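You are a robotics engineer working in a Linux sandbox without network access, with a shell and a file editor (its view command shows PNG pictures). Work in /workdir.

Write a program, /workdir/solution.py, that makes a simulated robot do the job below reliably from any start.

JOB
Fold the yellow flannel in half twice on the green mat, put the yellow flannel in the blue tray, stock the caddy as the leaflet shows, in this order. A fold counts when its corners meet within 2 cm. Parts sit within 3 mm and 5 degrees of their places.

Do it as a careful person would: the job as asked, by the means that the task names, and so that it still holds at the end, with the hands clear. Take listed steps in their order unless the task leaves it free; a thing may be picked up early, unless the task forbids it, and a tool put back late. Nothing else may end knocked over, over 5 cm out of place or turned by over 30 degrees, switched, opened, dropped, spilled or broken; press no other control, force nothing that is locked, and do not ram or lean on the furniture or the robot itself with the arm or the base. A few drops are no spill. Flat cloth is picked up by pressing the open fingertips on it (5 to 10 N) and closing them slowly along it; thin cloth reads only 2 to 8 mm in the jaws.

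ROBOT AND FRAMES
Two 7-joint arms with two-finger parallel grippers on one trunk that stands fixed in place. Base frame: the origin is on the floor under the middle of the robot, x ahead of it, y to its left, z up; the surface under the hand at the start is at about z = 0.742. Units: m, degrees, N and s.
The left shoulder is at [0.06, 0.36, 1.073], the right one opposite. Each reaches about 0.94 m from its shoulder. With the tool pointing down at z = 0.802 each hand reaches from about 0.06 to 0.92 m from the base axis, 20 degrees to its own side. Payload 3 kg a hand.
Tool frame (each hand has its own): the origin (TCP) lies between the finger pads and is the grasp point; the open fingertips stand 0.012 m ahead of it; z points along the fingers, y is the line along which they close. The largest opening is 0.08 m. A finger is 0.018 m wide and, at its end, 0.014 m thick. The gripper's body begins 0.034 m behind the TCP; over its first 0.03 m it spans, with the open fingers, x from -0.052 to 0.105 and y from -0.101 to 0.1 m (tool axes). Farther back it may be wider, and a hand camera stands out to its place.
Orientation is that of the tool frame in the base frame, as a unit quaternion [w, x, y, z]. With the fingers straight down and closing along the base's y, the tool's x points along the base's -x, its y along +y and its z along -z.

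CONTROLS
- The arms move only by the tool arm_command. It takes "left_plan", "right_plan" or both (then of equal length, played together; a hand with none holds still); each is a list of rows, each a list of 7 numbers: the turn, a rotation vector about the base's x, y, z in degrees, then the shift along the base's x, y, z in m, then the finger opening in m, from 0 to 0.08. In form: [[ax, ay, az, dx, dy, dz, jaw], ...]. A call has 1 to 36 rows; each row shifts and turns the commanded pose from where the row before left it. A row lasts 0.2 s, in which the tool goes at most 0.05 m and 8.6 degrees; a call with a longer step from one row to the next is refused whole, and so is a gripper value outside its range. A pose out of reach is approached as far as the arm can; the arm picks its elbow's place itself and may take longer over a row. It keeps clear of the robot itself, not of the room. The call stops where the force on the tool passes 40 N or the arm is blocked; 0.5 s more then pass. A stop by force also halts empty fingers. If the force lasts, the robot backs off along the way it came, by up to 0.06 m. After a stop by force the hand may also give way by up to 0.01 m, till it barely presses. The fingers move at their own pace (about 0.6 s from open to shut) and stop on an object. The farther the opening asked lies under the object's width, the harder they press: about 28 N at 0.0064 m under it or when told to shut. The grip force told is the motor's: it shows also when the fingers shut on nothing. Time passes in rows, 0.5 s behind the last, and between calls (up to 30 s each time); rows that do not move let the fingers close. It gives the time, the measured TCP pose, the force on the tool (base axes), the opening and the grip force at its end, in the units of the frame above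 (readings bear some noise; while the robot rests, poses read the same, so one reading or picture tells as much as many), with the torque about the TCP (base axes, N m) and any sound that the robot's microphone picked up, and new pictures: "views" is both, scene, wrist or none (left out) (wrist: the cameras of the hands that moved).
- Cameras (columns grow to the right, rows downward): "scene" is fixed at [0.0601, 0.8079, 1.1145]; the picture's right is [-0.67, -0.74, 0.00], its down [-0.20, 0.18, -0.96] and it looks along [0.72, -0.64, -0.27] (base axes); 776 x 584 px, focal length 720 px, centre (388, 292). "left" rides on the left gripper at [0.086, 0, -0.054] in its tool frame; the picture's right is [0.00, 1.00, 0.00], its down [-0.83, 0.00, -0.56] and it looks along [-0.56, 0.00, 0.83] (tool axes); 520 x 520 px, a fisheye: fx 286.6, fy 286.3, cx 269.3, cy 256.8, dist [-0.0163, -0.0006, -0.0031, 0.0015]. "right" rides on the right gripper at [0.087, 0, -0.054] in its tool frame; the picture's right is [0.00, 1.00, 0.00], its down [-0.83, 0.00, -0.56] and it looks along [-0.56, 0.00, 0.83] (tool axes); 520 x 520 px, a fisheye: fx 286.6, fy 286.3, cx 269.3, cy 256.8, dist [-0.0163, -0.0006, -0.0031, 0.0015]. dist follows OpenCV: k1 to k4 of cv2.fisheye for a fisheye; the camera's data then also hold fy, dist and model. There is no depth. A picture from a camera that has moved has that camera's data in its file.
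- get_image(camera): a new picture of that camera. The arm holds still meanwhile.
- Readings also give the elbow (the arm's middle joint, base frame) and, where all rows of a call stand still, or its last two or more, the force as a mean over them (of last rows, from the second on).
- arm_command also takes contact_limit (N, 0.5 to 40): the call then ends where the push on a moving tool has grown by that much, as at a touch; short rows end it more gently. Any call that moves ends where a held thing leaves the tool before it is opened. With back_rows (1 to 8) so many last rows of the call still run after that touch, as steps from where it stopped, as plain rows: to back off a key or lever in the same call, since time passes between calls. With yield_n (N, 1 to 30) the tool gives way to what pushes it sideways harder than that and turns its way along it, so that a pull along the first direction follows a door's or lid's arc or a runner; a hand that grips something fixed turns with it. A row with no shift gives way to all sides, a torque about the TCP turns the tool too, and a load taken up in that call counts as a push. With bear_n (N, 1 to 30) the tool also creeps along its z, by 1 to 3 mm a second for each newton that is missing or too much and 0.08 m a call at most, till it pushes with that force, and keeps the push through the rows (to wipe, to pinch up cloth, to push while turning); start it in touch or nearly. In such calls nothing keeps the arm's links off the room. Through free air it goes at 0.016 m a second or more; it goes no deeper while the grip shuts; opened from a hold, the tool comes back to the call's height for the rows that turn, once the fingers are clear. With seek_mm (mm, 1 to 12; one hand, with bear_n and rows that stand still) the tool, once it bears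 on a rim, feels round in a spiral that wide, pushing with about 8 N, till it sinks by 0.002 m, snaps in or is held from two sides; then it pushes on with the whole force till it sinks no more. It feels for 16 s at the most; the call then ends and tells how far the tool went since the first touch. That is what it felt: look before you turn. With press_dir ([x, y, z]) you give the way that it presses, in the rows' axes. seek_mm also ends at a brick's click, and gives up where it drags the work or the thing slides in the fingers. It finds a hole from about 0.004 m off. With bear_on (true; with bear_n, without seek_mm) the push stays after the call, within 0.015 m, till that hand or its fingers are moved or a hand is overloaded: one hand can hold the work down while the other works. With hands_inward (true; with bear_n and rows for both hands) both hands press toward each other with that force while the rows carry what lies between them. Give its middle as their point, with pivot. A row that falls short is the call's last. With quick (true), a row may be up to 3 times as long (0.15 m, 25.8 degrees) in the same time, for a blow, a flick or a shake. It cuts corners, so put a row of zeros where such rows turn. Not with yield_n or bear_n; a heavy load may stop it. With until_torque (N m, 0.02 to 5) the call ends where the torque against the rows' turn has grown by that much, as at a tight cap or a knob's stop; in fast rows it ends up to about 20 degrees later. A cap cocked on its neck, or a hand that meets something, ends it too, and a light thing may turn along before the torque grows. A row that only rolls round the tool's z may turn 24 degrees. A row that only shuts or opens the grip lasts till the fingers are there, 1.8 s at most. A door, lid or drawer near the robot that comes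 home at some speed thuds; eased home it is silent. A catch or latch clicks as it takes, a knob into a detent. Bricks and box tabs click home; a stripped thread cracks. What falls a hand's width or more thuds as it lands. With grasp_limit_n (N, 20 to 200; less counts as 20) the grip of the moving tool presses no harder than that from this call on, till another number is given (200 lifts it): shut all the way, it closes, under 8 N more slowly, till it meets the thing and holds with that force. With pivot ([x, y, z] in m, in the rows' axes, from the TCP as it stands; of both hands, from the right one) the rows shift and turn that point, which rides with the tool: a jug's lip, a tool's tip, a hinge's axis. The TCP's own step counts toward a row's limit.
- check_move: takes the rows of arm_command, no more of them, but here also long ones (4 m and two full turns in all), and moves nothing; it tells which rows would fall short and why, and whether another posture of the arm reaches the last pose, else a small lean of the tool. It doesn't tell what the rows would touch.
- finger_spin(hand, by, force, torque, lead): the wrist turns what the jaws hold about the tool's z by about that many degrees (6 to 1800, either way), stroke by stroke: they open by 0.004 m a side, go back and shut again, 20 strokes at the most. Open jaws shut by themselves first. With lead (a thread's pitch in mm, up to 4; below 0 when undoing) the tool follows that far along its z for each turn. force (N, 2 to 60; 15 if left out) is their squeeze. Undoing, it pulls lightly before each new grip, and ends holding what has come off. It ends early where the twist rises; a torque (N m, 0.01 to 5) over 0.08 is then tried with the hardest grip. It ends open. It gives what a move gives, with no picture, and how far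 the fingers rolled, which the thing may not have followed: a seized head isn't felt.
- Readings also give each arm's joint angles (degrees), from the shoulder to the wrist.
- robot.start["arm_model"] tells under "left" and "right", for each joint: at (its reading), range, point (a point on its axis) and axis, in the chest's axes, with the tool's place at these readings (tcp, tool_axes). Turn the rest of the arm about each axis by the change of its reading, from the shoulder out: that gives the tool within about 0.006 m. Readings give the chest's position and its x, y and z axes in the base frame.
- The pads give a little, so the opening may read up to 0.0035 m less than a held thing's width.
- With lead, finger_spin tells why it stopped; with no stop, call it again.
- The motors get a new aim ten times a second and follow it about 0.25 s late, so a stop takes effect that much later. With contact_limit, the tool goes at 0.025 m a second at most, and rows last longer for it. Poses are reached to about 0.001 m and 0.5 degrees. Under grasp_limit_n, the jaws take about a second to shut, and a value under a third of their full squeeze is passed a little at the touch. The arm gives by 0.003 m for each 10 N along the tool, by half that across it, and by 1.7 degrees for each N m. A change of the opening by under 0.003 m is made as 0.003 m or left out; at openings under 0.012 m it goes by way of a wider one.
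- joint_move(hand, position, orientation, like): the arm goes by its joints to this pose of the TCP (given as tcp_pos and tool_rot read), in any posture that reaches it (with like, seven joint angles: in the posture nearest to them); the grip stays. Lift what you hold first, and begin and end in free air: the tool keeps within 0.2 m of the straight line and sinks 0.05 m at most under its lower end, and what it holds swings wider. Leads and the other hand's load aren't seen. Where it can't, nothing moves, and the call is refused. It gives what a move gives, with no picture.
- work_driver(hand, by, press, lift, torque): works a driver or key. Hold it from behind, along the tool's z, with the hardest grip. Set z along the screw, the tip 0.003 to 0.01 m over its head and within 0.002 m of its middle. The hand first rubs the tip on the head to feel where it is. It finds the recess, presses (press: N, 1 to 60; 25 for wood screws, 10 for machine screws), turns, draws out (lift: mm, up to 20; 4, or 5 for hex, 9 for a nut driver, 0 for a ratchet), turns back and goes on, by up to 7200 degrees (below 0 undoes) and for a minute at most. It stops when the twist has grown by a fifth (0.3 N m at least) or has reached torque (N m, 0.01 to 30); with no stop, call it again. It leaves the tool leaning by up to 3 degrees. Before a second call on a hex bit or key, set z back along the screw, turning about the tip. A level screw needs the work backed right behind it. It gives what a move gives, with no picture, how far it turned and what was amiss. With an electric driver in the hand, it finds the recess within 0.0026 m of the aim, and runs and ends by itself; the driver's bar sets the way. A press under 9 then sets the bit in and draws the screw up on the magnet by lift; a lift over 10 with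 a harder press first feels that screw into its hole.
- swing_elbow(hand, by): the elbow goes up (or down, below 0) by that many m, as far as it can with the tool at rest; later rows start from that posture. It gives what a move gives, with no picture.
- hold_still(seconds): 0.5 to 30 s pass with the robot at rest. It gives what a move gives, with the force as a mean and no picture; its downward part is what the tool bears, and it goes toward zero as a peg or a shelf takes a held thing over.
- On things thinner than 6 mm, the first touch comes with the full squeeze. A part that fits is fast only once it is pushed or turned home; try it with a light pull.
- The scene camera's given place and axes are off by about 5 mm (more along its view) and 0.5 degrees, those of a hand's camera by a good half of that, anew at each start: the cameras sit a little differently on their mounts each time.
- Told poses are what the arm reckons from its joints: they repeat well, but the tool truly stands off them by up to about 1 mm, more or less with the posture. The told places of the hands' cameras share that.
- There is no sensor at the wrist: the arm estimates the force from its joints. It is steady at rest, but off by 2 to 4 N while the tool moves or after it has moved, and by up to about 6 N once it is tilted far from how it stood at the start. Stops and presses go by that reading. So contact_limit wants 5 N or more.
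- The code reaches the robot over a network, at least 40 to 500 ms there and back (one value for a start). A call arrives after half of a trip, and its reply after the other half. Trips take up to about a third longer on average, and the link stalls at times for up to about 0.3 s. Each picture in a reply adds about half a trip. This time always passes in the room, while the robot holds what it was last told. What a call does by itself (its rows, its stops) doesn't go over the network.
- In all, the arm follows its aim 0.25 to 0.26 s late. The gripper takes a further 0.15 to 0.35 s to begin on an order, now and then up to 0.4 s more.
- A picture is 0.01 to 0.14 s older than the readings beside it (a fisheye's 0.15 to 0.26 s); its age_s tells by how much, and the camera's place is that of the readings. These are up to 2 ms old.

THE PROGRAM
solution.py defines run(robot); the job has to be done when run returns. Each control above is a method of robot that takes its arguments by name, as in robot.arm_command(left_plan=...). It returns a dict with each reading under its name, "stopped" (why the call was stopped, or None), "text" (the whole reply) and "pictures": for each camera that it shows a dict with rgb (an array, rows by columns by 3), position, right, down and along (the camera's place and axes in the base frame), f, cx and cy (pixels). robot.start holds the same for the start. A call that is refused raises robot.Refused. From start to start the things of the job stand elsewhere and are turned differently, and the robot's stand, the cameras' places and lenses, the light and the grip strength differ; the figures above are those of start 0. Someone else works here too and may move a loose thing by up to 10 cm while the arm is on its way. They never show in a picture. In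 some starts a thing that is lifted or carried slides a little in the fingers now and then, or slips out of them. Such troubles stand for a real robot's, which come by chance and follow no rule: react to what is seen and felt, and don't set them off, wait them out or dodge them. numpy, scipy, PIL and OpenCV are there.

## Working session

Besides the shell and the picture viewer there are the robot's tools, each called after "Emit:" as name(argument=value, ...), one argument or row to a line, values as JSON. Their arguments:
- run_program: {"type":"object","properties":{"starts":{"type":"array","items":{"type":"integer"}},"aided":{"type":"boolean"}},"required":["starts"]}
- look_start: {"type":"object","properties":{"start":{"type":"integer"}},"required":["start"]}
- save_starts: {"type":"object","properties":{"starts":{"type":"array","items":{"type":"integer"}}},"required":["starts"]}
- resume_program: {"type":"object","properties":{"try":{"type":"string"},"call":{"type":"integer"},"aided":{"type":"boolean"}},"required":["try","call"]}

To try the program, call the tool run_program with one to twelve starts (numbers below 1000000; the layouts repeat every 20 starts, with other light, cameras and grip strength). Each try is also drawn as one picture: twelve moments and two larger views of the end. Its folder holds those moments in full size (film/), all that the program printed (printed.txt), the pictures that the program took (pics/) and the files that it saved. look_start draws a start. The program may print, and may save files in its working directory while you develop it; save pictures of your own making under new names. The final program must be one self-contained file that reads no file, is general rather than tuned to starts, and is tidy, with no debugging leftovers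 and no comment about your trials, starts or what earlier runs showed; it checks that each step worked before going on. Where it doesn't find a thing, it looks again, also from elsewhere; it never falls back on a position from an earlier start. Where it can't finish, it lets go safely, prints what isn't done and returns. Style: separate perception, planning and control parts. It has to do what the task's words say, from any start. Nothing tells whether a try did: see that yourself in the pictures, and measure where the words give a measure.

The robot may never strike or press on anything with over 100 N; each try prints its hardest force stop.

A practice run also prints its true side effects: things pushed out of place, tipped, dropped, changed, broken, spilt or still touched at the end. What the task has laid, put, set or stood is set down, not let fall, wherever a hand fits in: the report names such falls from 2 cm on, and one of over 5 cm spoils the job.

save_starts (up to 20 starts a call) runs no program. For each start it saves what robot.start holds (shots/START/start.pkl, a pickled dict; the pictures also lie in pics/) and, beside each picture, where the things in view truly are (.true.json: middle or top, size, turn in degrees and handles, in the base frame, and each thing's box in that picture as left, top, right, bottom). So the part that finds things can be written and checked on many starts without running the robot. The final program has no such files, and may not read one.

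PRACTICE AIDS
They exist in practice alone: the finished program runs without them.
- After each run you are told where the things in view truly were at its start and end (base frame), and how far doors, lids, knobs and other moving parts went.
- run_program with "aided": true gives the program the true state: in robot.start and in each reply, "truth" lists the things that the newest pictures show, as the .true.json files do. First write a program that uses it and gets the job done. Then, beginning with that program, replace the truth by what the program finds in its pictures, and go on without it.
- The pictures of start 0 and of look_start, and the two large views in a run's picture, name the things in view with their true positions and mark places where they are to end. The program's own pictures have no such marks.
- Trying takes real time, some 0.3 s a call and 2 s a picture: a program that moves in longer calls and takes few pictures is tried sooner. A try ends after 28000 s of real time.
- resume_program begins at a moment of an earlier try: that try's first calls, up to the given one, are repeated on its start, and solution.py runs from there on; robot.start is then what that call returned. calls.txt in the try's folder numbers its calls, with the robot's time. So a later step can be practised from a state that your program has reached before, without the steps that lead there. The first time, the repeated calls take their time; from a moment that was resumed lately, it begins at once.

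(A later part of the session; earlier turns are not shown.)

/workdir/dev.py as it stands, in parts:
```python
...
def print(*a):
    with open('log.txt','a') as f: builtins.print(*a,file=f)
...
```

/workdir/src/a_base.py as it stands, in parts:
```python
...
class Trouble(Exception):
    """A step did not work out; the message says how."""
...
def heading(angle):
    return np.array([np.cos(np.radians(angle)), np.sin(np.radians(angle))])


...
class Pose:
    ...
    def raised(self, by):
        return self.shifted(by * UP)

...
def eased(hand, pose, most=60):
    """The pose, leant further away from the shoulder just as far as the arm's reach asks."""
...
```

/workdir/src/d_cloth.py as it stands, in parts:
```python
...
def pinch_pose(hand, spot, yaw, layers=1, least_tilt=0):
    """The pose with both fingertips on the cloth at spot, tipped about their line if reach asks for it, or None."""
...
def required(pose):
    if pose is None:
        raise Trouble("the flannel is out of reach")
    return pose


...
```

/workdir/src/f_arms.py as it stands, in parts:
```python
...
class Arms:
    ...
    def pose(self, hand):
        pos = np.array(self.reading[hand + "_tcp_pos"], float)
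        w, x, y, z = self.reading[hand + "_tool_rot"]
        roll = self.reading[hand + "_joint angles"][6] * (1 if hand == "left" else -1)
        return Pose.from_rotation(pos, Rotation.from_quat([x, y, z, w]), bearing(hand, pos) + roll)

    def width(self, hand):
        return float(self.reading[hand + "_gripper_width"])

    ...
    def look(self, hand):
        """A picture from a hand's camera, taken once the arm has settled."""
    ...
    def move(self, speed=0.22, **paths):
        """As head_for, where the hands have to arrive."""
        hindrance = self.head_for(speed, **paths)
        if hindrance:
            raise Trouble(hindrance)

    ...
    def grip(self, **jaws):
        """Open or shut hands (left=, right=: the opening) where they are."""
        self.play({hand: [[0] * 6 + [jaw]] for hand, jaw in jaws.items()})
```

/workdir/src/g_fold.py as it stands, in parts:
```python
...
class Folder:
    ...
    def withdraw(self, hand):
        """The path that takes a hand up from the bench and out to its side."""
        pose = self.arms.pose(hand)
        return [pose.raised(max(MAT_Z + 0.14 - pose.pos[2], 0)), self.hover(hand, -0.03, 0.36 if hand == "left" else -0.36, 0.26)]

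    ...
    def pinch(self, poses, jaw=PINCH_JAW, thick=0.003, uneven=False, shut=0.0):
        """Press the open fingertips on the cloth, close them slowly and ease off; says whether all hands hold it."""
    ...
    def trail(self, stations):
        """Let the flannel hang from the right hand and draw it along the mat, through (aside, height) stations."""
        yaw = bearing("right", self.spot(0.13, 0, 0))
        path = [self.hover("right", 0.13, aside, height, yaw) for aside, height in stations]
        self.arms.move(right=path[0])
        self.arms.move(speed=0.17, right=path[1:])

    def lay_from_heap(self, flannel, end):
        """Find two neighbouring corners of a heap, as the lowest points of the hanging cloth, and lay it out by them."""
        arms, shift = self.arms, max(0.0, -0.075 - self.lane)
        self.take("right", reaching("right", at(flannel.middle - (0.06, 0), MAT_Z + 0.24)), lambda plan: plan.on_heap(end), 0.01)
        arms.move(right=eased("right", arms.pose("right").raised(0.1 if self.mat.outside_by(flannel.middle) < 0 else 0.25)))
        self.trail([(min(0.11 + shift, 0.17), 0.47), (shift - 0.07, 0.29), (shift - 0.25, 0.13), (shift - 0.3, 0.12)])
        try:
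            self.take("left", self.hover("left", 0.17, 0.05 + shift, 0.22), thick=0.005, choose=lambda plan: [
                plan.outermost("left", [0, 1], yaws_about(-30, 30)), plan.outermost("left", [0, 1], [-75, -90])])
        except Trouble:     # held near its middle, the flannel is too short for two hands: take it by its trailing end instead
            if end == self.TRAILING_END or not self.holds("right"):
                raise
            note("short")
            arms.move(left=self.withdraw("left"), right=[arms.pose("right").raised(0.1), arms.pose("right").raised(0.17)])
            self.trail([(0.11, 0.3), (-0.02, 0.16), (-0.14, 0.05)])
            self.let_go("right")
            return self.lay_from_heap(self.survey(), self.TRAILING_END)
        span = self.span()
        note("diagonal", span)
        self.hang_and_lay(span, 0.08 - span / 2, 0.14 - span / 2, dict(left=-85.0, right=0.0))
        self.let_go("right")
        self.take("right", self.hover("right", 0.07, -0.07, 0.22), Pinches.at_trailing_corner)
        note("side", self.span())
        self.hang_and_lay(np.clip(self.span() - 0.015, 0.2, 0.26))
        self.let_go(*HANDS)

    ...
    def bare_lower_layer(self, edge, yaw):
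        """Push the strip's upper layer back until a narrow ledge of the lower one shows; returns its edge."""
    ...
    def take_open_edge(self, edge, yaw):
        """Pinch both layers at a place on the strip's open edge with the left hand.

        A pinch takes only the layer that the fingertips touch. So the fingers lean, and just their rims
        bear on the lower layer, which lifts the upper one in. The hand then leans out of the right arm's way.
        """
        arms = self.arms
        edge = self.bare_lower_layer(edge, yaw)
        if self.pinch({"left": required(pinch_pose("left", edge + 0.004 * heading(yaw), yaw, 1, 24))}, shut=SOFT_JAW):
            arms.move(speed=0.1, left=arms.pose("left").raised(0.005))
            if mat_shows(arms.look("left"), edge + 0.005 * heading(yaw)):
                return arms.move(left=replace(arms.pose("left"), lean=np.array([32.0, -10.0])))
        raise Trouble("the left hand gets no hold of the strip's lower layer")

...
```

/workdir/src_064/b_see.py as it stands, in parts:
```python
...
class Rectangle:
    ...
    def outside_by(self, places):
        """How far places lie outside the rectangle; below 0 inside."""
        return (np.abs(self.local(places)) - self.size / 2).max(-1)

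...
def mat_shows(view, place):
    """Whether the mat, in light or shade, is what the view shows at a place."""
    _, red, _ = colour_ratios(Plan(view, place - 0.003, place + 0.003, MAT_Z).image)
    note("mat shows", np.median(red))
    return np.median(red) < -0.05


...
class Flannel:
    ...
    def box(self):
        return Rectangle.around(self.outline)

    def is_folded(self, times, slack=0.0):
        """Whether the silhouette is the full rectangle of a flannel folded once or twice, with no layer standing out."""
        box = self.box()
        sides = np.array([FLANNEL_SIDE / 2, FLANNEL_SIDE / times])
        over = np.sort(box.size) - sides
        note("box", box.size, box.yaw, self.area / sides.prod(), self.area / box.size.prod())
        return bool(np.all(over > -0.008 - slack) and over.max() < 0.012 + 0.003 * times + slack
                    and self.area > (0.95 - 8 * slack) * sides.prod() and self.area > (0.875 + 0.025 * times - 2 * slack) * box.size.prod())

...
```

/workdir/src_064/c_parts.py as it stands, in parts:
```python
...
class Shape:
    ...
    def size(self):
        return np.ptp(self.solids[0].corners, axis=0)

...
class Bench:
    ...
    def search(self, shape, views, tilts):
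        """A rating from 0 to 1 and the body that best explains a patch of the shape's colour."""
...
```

```bash
cd /workdir; for s in 180 186 187 198; do echo == $s; grep -n -B9 "redo the left hand gets no" runs/067_start$s/log.txt | grep -v "wait\|^--" | cut -c1-230; done; grep -h "mat shows" runs/067*/log.txt | tr '\n' ' '; grep -n "def mat_shows" -A14 src/*.py
```

```text
== 180
184-[148] see_ledge>move>head_for t=328.7 r=1   l:[0.5941, -0.0533, 0.7985] F[-1.8, 0.3, -0.4] T[0.02, -0.07, 0.05] w0.0386 g0.0 r-0.12
186-[150] see_ledge>see>look t= r=2 {'camera': 'left'}  [[0.578, 0.103, 0.751], [0.579, 0.103, 0.744], [0.579, -0.215, 0.743], [0.58, -0.207, 0.745]] 0.5
187-ledge 0.003 8.3 5.9
188-[151] touch_down>move>head_for t=333.4 r=3   l:[0.5765, -0.0543, 0.761] F[-1.2, -1.5, -0.1] T[0.25, -0.12, 0.2] w0.0386 g0.0 r-0.05
189-[152] pinch>touch_down>press t=335.5 r=6 {'bear_n': 9.0, 'press_dir': [0.0, 0.0, -1.0]}  l:[0.5758, -0.0541, 0.7581] F[-0.7, -0.2, 3.9] T[-0.05, -0.06, 0.15] w0.0386 g0.0 r-0.3
190-[153] fold_second>take_open_edge>pinch t=338.5 r=12 {'bear_n': 9.0, 'press_dir': [0.0, 0.0, -1.0]}  l:[0.5765, -0.0564, 0.7581] F[-0.5, -2.5, 8.7] T[0.0, -0.1, 0.18] w0.0019 g1.4 r-0.61
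191-[154] fold_second>take_open_edge>pinch t=340.8 r=7   l:[0.5755, -0.0542, 0.7646] F[-2.3, 0.1, -0.6] T[0.07, -0.12, -0.09] w0.0016 g0.0 r-0.02
192-pinch False
193:redo the left hand gets no hold of the strip's lower layer
== 186
421-[344] see_ledge>see>look t= r=2 {'camera': 'left'}  [[0.58, 0.201, 0.743], [0.578, 0.198, 0.744], [0.581, -0.113, 0.748], [0.58, -0.114, 0.743]] 0.5
422-ledge 0.003 8.5 5.6
423-[345] touch_down>move>head_for t=708.8 r=3   l:[0.5742, 0.0443, 0.7605] F[1.0, -1.1, 1.7] T[0.03, 0.07, 0.1] w0.0384 g0.1 r-0.34
424-[346] pinch>touch_down>press t=710.8 r=5 {'bear_n': 9.0, 'press_dir': [0.0, 0.0, -1.0]}  l:[0.5739, 0.0441, 0.7579] F[2.9, 2.7, 9.9] T[0.45, 0.25, -0.03] w0.0388 g1.3 r-0.14
425-[347] fold_second>take_open_edge>pinch t=712.8 r=7 {'bear_n': 9.0, 'press_dir': [0.0, 0.0, -1.0]} STOP stopped in row 7 (left hand): the force on the tool passed its limit at 40 N (the readings l:[0.5732, 0.044, 0.7581] F[-0.7
426-[348] take_open_edge>pinch>press t=714.9 r=6 {'bear_n': 9.0, 'press_dir': [0.0, 0.0, -1.0]} STOP stopped in row 1 (left hand): the force on the tool passed its limit at 40 N (the readings l:[0.5722, 0.0432, 0.7585] F[0.9, -0.5
427-[349] fold_second>take_open_edge>pinch t=717.2 r=6 {'bear_n': 9.0, 'press_dir': [0.0, 0.0, -1.0]}  l:[0.5732, 0.0428, 0.7578] F[-6.5, 1.6, 18.7] T[0.2, 0.17, 0.07] w0.002 g1.3 r0.2
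428-[350] fold_second>take_open_edge>pinch t=719.4 r=6   l:[0.5727, 0.0429, 0.7677] F[-0.8, 0.9, 0.6] T[-0.12, -0.01, -0.23] w0.0014 g0.1 r0.09
429-pinch False
430:redo the left hand gets no hold of the strip's lower layer
== 187
518-ledge 0.003 12.2 5.7
519-[429] touch_down>move>head_for t=869.9 r=3   l:[0.6266, -0.12, 0.7603] F[0.0, 2.7, 2.4] T[-0.04, 0.12, 0.04] w0.0393 g0.0 r-0.23
520-[430] pinch>touch_down>press t=871.8 r=13 {'bear_n': 9.0, 'press_dir': [0.0, 0.0, -1.0]}  l:[0.6269, -0.1206, 0.7583] F[-2.5, 4.9, 9.5] T[-0.03, 0.2, 0.08] w0.0377 g0.0 r-0.46
521-[431] fold_second>take_open_edge>pinch t=874.1 r=22 {'bear_n': 9.0, 'press_dir': [0.0, 0.0, -1.0]}  l:[0.6272, -0.1215, 0.7576] F[-0.6, 2.9, 9.7] T[0.05, 0.29, -0.09] w0.003 g4.1 r-0.41
522-[432] fold_second>take_open_edge>pinch t=876.2 r=18   l:[0.627, -0.1195, 0.7656] F[-0.4, 0.7, 0.7] T[0.21, 0.08, 0.21] w0.0028 g2.9 r-0.5
523-[433] take_open_edge>move>head_for t=877.1 r=5   l:[0.627, -0.1196, 0.7706] F[1.9, 0.7, -1.2] T[0.21, 0.35, 0.29] w0.0028 g3.1 r-0.5
525-[435] fold_second>take_open_edge>look t= r=4 {'camera': 'left'}  [[0.626, 0.036, 0.744], [0.627, -0.275, 0.743], [0.62, -0.264, 0.745], [0.625, 0.022, 0.751]] 0.5
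526-mat shows -0.0029414976
527:redo the left hand gets no hold of the strip's lower layer
== 198
246-[188] see_ledge>move>head_for t=383.7 r=1   l:[0.5935, -0.0057, 0.7972] F[-0.7, -1.0, -0.7] T[0.04, -0.03, -0.03] w0.0389 g0.1 r0.11
248-[190] see_ledge>see>look t= r=2 {'camera': 'left'}  [[0.58, 0.149, 0.745], [0.578, 0.15, 0.743], [0.58, -0.166, 0.743], [0.577, -0.161, 0.744]] 0.5
249-ledge 0.003 7.0 5.9
250-[191] touch_down>move>head_for t=388.3 r=3   l:[0.5754, -0.0061, 0.7601] F[-1.9, -0.4, 2.3] T[-0.07, -0.07, 0.09] w0.0389 g0.0 r-0.22
251-[192] pinch>touch_down>press t=390.3 r=6 {'bear_n': 9.0, 'press_dir': [0.0, 0.0, -1.0]}  l:[0.5753, -0.0062, 0.7578] F[-4.5, 2.0, 12.2] T[0.12, 0.04, 0.19] w0.039 g0.9 r-0.22
252-[193] fold_second>take_open_edge>pinch t=393.3 r=10 {'bear_n': 9.0, 'press_dir': [0.0, 0.0, -1.0]}  l:[0.5758, -0.0064, 0.7569] F[-9.4, 2.4, 13.0] T[0.16, -0.1, 0.06] w0.0021 g0.3 r-0.42
253-[194] fold_second>take_open_edge>pinch t=395.5 r=6   l:[0.575, -0.0059, 0.7664] F[-1.3, -2.0, -1.3] T[0.09, -0.21, 0.05] w0.002 g0.1 r-0.4
254-pinch False
255:redo the left hand gets no hold of the strip's lower layer
307-[235] see_ledge>move>head_for t=491.1 r=1   l:[0.5941, -0.0046, 0.7977] F[1.1, -0.2, 0.0] T[-0.04, 0.14, 0.03] w0.0388 g0.1 r0.11
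309-[237] see_ledge>see>look t= r=2 {'camera': 'left'}  [[0.578, 0.153, 0.743], [0.577, 0.148, 0.747], [0.581, -0.162, 0.745], [0.579, -0.164, 0.743]] 0.49
310-ledge 0.003 7.8 5.8
311-[238] touch_down>move>head_for t=495.8 r=4   l:[0.5759, -0.0048, 0.7611] F[-1.2, 0.1, 1.9] T[-0.08, 0.0, -0.07] w0.0388 g0.0 r-0.06
312-[239] pinch>touch_down>press t=497.9 r=6 {'bear_n': 9.0, 'press_dir': [0.0, 0.0, -1.0]}  l:[0.5757, -0.0049, 0.758] F[-2.6, 1.8, 10.1] T[0.21, 0.07, -0.01] w0.0389 g0.8 r0.16
313-[240] fold_second>take_open_edge>pinch t=500.8 r=11 {'bear_n': 9.0, 'press_dir': [0.0, 0.0, -1.0]}  l:[0.5767, -0.0037, 0.758] F[-5.7, 4.5, 13.7] T[0.04, 0.0, 0.05] w0.0022 g2.8 r0.16
314-[241] fold_second>take_open_edge>pinch t=503.1 r=8   l:[0.576, -0.0046, 0.7673] F[-2.2, -1.5, -1.3] T[0.03, -0.25, -0.08] w0.001 g0.0 r0.07
315-pinch False
316:redo the left hand gets no hold of the strip's lower layer
450-[347] pinch>touch_down>press t=752.1 r=5 {'bear_n': 9.0, 'press_dir': [0.0, 0.0, -1.0]}  l:[0.5736, -0.0037, 0.7579] F[-1.8, 0.1, 1.6] T[-0.17, -0.18, 0.0] w0.0385 g0.1 r0.09
451-[348] fold_second>take_open_edge>pinch t=753.5 r=4 {'bear_n': 9.0, 'press_dir': [0.0, 0.0, -1.0]} STOP stopped in row 3 (left hand): the force on the tool passed its limit at 40 N (the readings l:[0.5742, -0.0028, 0.7569] F[-1
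452-[349] take_open_edge>pinch>press t=755.1 r=5 {'bear_n': 9.0, 'press_dir': [0.0, 0.0, -1.0]}  l:[0.5742, -0.0031, 0.7569] F[-2.8, 1.9, 9.2] T[0.02, -0.08, -0.03] w0.0239 g0.7 r-0.04
453-[350] fold_second>take_open_edge>pinch t=757.5 r=9 {'bear_n': 9.0, 'press_dir': [0.0, 0.0, -1.0]}  l:[0.5743, -0.0026, 0.7569] F[-5.0, 3.8, 7.5] T[-0.01, -0.13, 0.04] w0.0029 g2.8 r-0.06
454-[351] fold_second>take_open_edge>pinch t=759.8 r=9   l:[0.5744, -0.0031, 0.7664] F[-0.6, -1.3, -1.0] T[0.0, -0.09, 0.1] w0.0027 g2.1 r-0.18
455-[352] take_open_edge>move>head_for t=760.8 r=3   l:[0.5744, -0.0028, 0.7716] F[-1.9, -0.3, -0.9] T[0.0, -0.15, -0.07] w0.0027 g2.7 r-0.18
457-[354] fold_second>take_open_edge>look t= r=3 {'camera': 'left'}  [[0.572, 0.14, 0.744], [0.58, 0.148, 0.745], [0.579, -0.163, 0.743], [0.571, -0.146, 0.743]] 0.48
458-mat shows 0.12463923
459:redo the left hand gets no hold of the strip's lower layer
mat shows -0.25385845 mat shows -0.31405473 mat shows -0.373165 mat shows -0.35857016 mat shows -0.32911804 mat shows -0.32971412 mat shows -0.34647566 mat shows -0.35899514 mat shows -0.33353883 mat shows -0.20368521 mat shows -0.2541723 mat shows -0.0029414976 mat shows -0.18315242 mat shows -0.4055205 mat shows -0.3646505 mat shows -0.3019492 mat shows -0.2893833 mat shows -0.29750758 mat shows -0.3209794 mat shows -0.2661314 mat shows -0.31873924 mat shows -0.2431163 mat shows 0.12463923 mat shows -0.34376335 src/b_see.py:222:def mat_shows(view, place):
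src/b_see.py-223-    """Whether the mat, in light or shade, is what the view shows at a place."""
src/b_see.py-224-    _, red, _ = colour_ratios(Plan(view, place - 0.003, place + 0.003, MAT_Z).image)
src/b_see.py-225-    note("mat shows", np.median(red))
src/b_see.py-226-    return np.median(red) < -0.05
src/b_see.py-227-
src/b_see.py-228-
src/b_see.py-229-MAT_SIZE = np.array([0.41, 0.42])
src/b_see.py-230-MOUNT_SPREAD = np.array([0.25, 0.25, 0.25, 0.0022, 0.0022, 0.004])      # how far off a hand's camera may sit
src/b_see.py-231-POSE_SPREAD = np.array([0.07, 0.07, 0.07, 0.0006, 0.0006, 0.0006])      # and the hand from its told pose
src/b_see.py-232-TRAY_SIDE, TRAY_TOP = 0.225, BENCH_Z + 0.03
src/b_see.py-233-SIDES = np.array([[1.0, 0.0], [0.0, 1.0], [-1.0, 0.0], [0.0, -1.0]])    # a rectangle's outward normals
src/b_see.py-234-
src/b_see.py-235-
src/b_see.py-236-def find_tray(view):
```

```bash
cd /workdir; cat > t_miss.py <<'E'
import sys,glob,re,ast,numpy as np
rows=[]
for d in sorted(sum([glob.glob(f'runs/{r}*') for r in sys.argv[1:]],[])):
    L=open(d+'/log.txt').read().splitlines(); C=None; ledge=0
    for i,l in enumerate(L):
        c=re.search(r'(\[\[.*\]\]) ([0-9.]+)',l)
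        if c and 'survey' in l: C=np.array(ast.literal_eval(c.group(1)))
        if l.startswith('ledge'): ledge=float(l.split()[2])
        if 'take_open_edge>pinch ' in l and 'touch_down>press' in L[i-1]:
            x=float(re.search(r'l:\[([0-9.]+)',L[i-1]).group(1)); x0=float(re.search(r'l:\[([0-9.]+)',L[i-2]).group(1))
            nxt=L[i:i+10]; w=[re.search(r' w([0-9.]+) g([0-9.]+)',k).groups() for k in nxt if 'take_open_edge>pinch ' in k][-1]
            res='EMPTY' if any(k.startswith('pinch False') for k in nxt[:5]) else [k for k in nxt if k.startswith('mat shows')][0][10:15]
            o=np.argsort(C[:,1]); low=[min((C[a],C[b]),key=lambda p:p[2]) for a,b in(o[:2],o[2:])]
            rows.append((x0-np.mean([p[0] for p in low]),d[5:8]+'_'+d[14:],l[:5],ledge,w,res,'STOP' if 'STOP' in l else '',x-x0))
for r in sorted(rows): print(f'{r[0]*1000:.1f}',*r[1:-1],f'{r[-1]*1000:.1f}')
E
python3 t_miss.py 062 064 067
```

```text
-23.1 062_158 [193] 0 ('0.0029', '6.8') -0.26  -0.3
-11.9 062_150 [657] 0 ('0.0024', '6.7') -0.30  0.3
-7.0 067_185 [487] 8.9 ('0.0026', '1.4') -0.35 STOP 0.4
-6.3 062_157 [223] 0 ('0.003', '39.1') -0.29  0.1
-5.9 067_187 [270] 8.0 ('0.0046', '7.4') -0.25  0.3
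-5.8 067_186 [347] 8.5 ('0.0014', '0.1') EMPTY STOP -0.3
-5.6 067_198 [348] 6.9 ('0.0027', '2.1') 0.124 STOP -0.8
-5.4 067_192 [296] 9.3 ('0.0049', '11.9') -0.28  -0.6
-5.3 064_169 [138] 7.1 ('0.0043', '11.7') -0.33  0.3
-4.9 062_157 [158] 0 ('0.004', '11.5') -0.22  -0.7
-4.3 067_180 [199] 10.0 ('0.0046', '18.4') -0.25  0.2
-4.2 067_185 [117] 12.4 ('0.0044', '7.2') -0.34  0.3
-4.2 067_186 [395] 10.2 ('0.0044', '7.6') -0.33  -1.4
-4.1 064_177 [418] 7.7 ('0.0041', '7.1') -0.29  0.5
-4.1 064_172 [352] 7.1 ('0.0036', '11.0') -0.33  -0.3
-3.7 062_158 [379] 0 ('0.0032', '26.7') -0.30  0.0
-3.6 062_153 [130] 0 ('0.0027', '22.0') -0.31  -0.3
-3.6 064_164 [445] 8.1 ('0.0032', '8.6') -0.34  0.5
-3.6 067_198 [193] 7.0 ('0.002', '0.1') EMPTY  -0.1
-3.5 067_189 [368] 7.1 ('0.0036', '16.4') -0.36  0.0
-3.3 067_180 [378] 13.1 ('0.0043', '13.6') -0.31  0.4
-3.2 064_178 [468] 7.9 ('0.0038', '13.6') -0.32  0.2
-3.2 067_187 [137] 7.1 ('0.0044', '6.9') -0.20  1.0
-3.0 064_161 [463] 7.2 ('0.0035', '22.3') -0.34  -0.3
-2.8 062_142 [150] 0 ('0.0042', '12.3') -0.37  0.5
-2.6 067_198 [240] 7.8 ('0.001', '0.0') EMPTY  -0.2
-2.6 062_144 [349] 0 ('0.0038', '27.7') -0.32  0.1
-2.6 067_192 [138] 11.8 ('0.0039', '7.9') -0.30  0.0
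-2.5 067_187 [479] 11.8 ('0.0051', '8.6') -0.18  0.1
-2.5 064_164 [279] 7.1 ('0.0035', '11.7') -0.33  -0.1
-2.5 067_180 [153] 8.3 ('0.0016', '0.0') EMPTY  -0.7
-2.5 067_181 [109] 12.0 ('0.0042', '10.9') -0.37  0.2
-2.5 067_198 [417] 7.5 ('0.0041', '6.7') -0.34  -0.1
-2.4 062_143 [271] 0 ('0.0038', '28.1') -0.37  0.7
-2.4 064_165 [193] 8.3 ('0.0028', '35.3') -0.35  -0.4
-2.3 064_167 [146] 7.3 ('0.0029', '29.0') -0.29  0.1
-2.3 067_193 [139] 13.2 ('0.0037', '11.9') -0.32  -0.3
-2.0 064_177 [154] 7.1 ('0.0039', '8.0') -0.24  -0.1
-2.0 067_194 [337] 6.6 ('0.0035', '12.8') -0.31  0.4
-1.7 064_166 [163] 7.5 ('0.0036', '8.8') -0.34  -0.6
-1.5 064_178 [390] 13.2 ('0.0', '27.1') EMPTY  0.2
-1.4 067_187 [431] 12.2 ('0.0028', '2.9') -0.00  0.3
-1.4 067_197 [180] 12.5 ('0.0047', '13.2') -0.24  0.8
-1.3 064_163 [352] 7.2 ('0.0039', '27.0') -0.34  -0.1
-0.7 067_181 [246] 10.0 ('0.0041', '12.5') -0.35  0.2
-0.7 064_172 [128] 8.7 ('0.0043', '10.1') -0.34  -2.2
-0.6 062_159 [284] 0 ('0.004', '25.1') -0.15  -0.4
-0.6 067_192 [430] 8.7 ('0.0036', '14.1') -0.29  0.3
-0.4 067_193 [482] 11.1 ('0.0041', '11.0') -0.26  -0.3
0.5 062_147 [209] 0 ('0.0025', '44.0') -0.28  -0.1
0.5 067_181 [396] 8.4 ('0.0037', '9.6') -0.32  -0.1
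0.6 062_146 [218] 0 ('0.0036', '27.8') -0.32  -1.3
0.7 067_189 [130] 8.8 ('0.0036', '5.7') -0.40 STOP 0.1
2.1 067_183 [162] 8.7 ('0.0042', '6.7') -0.32  0.2
```

```bash
cd /workdir; python3 - <<'E'
import re
p='src/g_fold.py'; s=open(p).read()
s=s.replace("""arms.pose("right").raised(0.1 if self.mat.outside_by(flannel.middle) < 0 else 0.25)))""","""arms.pose("right").raised(0.1 if self.mat.outside_by(flannel.middle) < 0 else 0.35)))""")
s=s.replace("""            arms.move(left=self.withdraw("left"), right=[arms.pose("right").raised(0.1), arms.pose("right").raised(0.17)])
            self.trail([(0.11, 0.3), (-0.02, 0.16), (-0.14, 0.05)])
""","""            arms.move(left=self.withdraw("left"), right=[eased("right", arms.pose("right").raised(by)) for by in (0.1, 0.33)])
            self.trail([(0.08, 0.45), (0.11, 0.3), (-0.02, 0.16), (-0.14, 0.05)])
""")
old=s[s.index("        edge = self.bare_lower_layer(edge, yaw)\n        if self.pinch"):s.index("        raise Trouble(\"the left hand gets no hold of the strip's lower layer\")")]
new='''        for inset in (0.0045, 0.006, 0.007):
            edge = self.bare_lower_layer(edge, yaw)
            if self.pinch({"left": required(pinch_pose("left", edge + inset * heading(yaw), yaw, 1, 24))}, shut=SOFT_JAW):
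                arms.move(speed=0.1, left=arms.pose("left").raised(0.005))
                if mat_shows(arms.look("left"), edge + 0.005 * heading(yaw)) and arms.width("left") > 0.0028:
                    return arms.move(left=replace(arms.pose("left"), lean=np.array([32.0, -10.0])))
                break
            arms.grip(left=PINCH_JAW)
'''
s=s.replace(old,new); open(p,'w').write(s)
p='src/b_see.py'; s=open(p).read()
s=s.replace("""over.max() < 0.012 + 0.003 * times + slack
                    and self.area > (0.95 - 8 * slack) * sides.prod() and self.area > (0.875 + 0.025 * times - 2 * slack) * box.size.prod())""","""over.max() < 0.0095 + 0.0055 * times + slack
                    and self.area > (0.95 - 4 * slack) * sides.prod() and self.area > (0.872 + 0.025 * times - 6 * slack) * box.size.prod())""")
open(p,'w').write(s)
E
cat t_top.py; python3 t_top.py 6 067:183:185:460 067:185:170:420
```

```text
import sys,glob,cv2,numpy as np
from mont import mont,save
ims=[]
for a in sys.argv[2:]:
    r,s,*rg=a.split(':'); d=f'runs/{r}_start{s}'; lo,hi=map(int,rg) if rg else (0,9999)
    for f in sorted(glob.glob(d+'/top*.png'),key=lambda f:int(f.split('top')[-1][:-4])):
        n=int(f.split('top')[-1][:-4])
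        if lo<=n<=hi: i=cv2.resize(cv2.imread(f)[...,::-1],None,fx=0.47,fy=0.47,interpolation=cv2.INTER_AREA).copy(); cv2.putText(i,f'{s}:{n}',(3,14),0,0.5,(255,255,255),1); ims.append(i)
save('v/a.png',mont(ims,int(sys.argv[1])))
```

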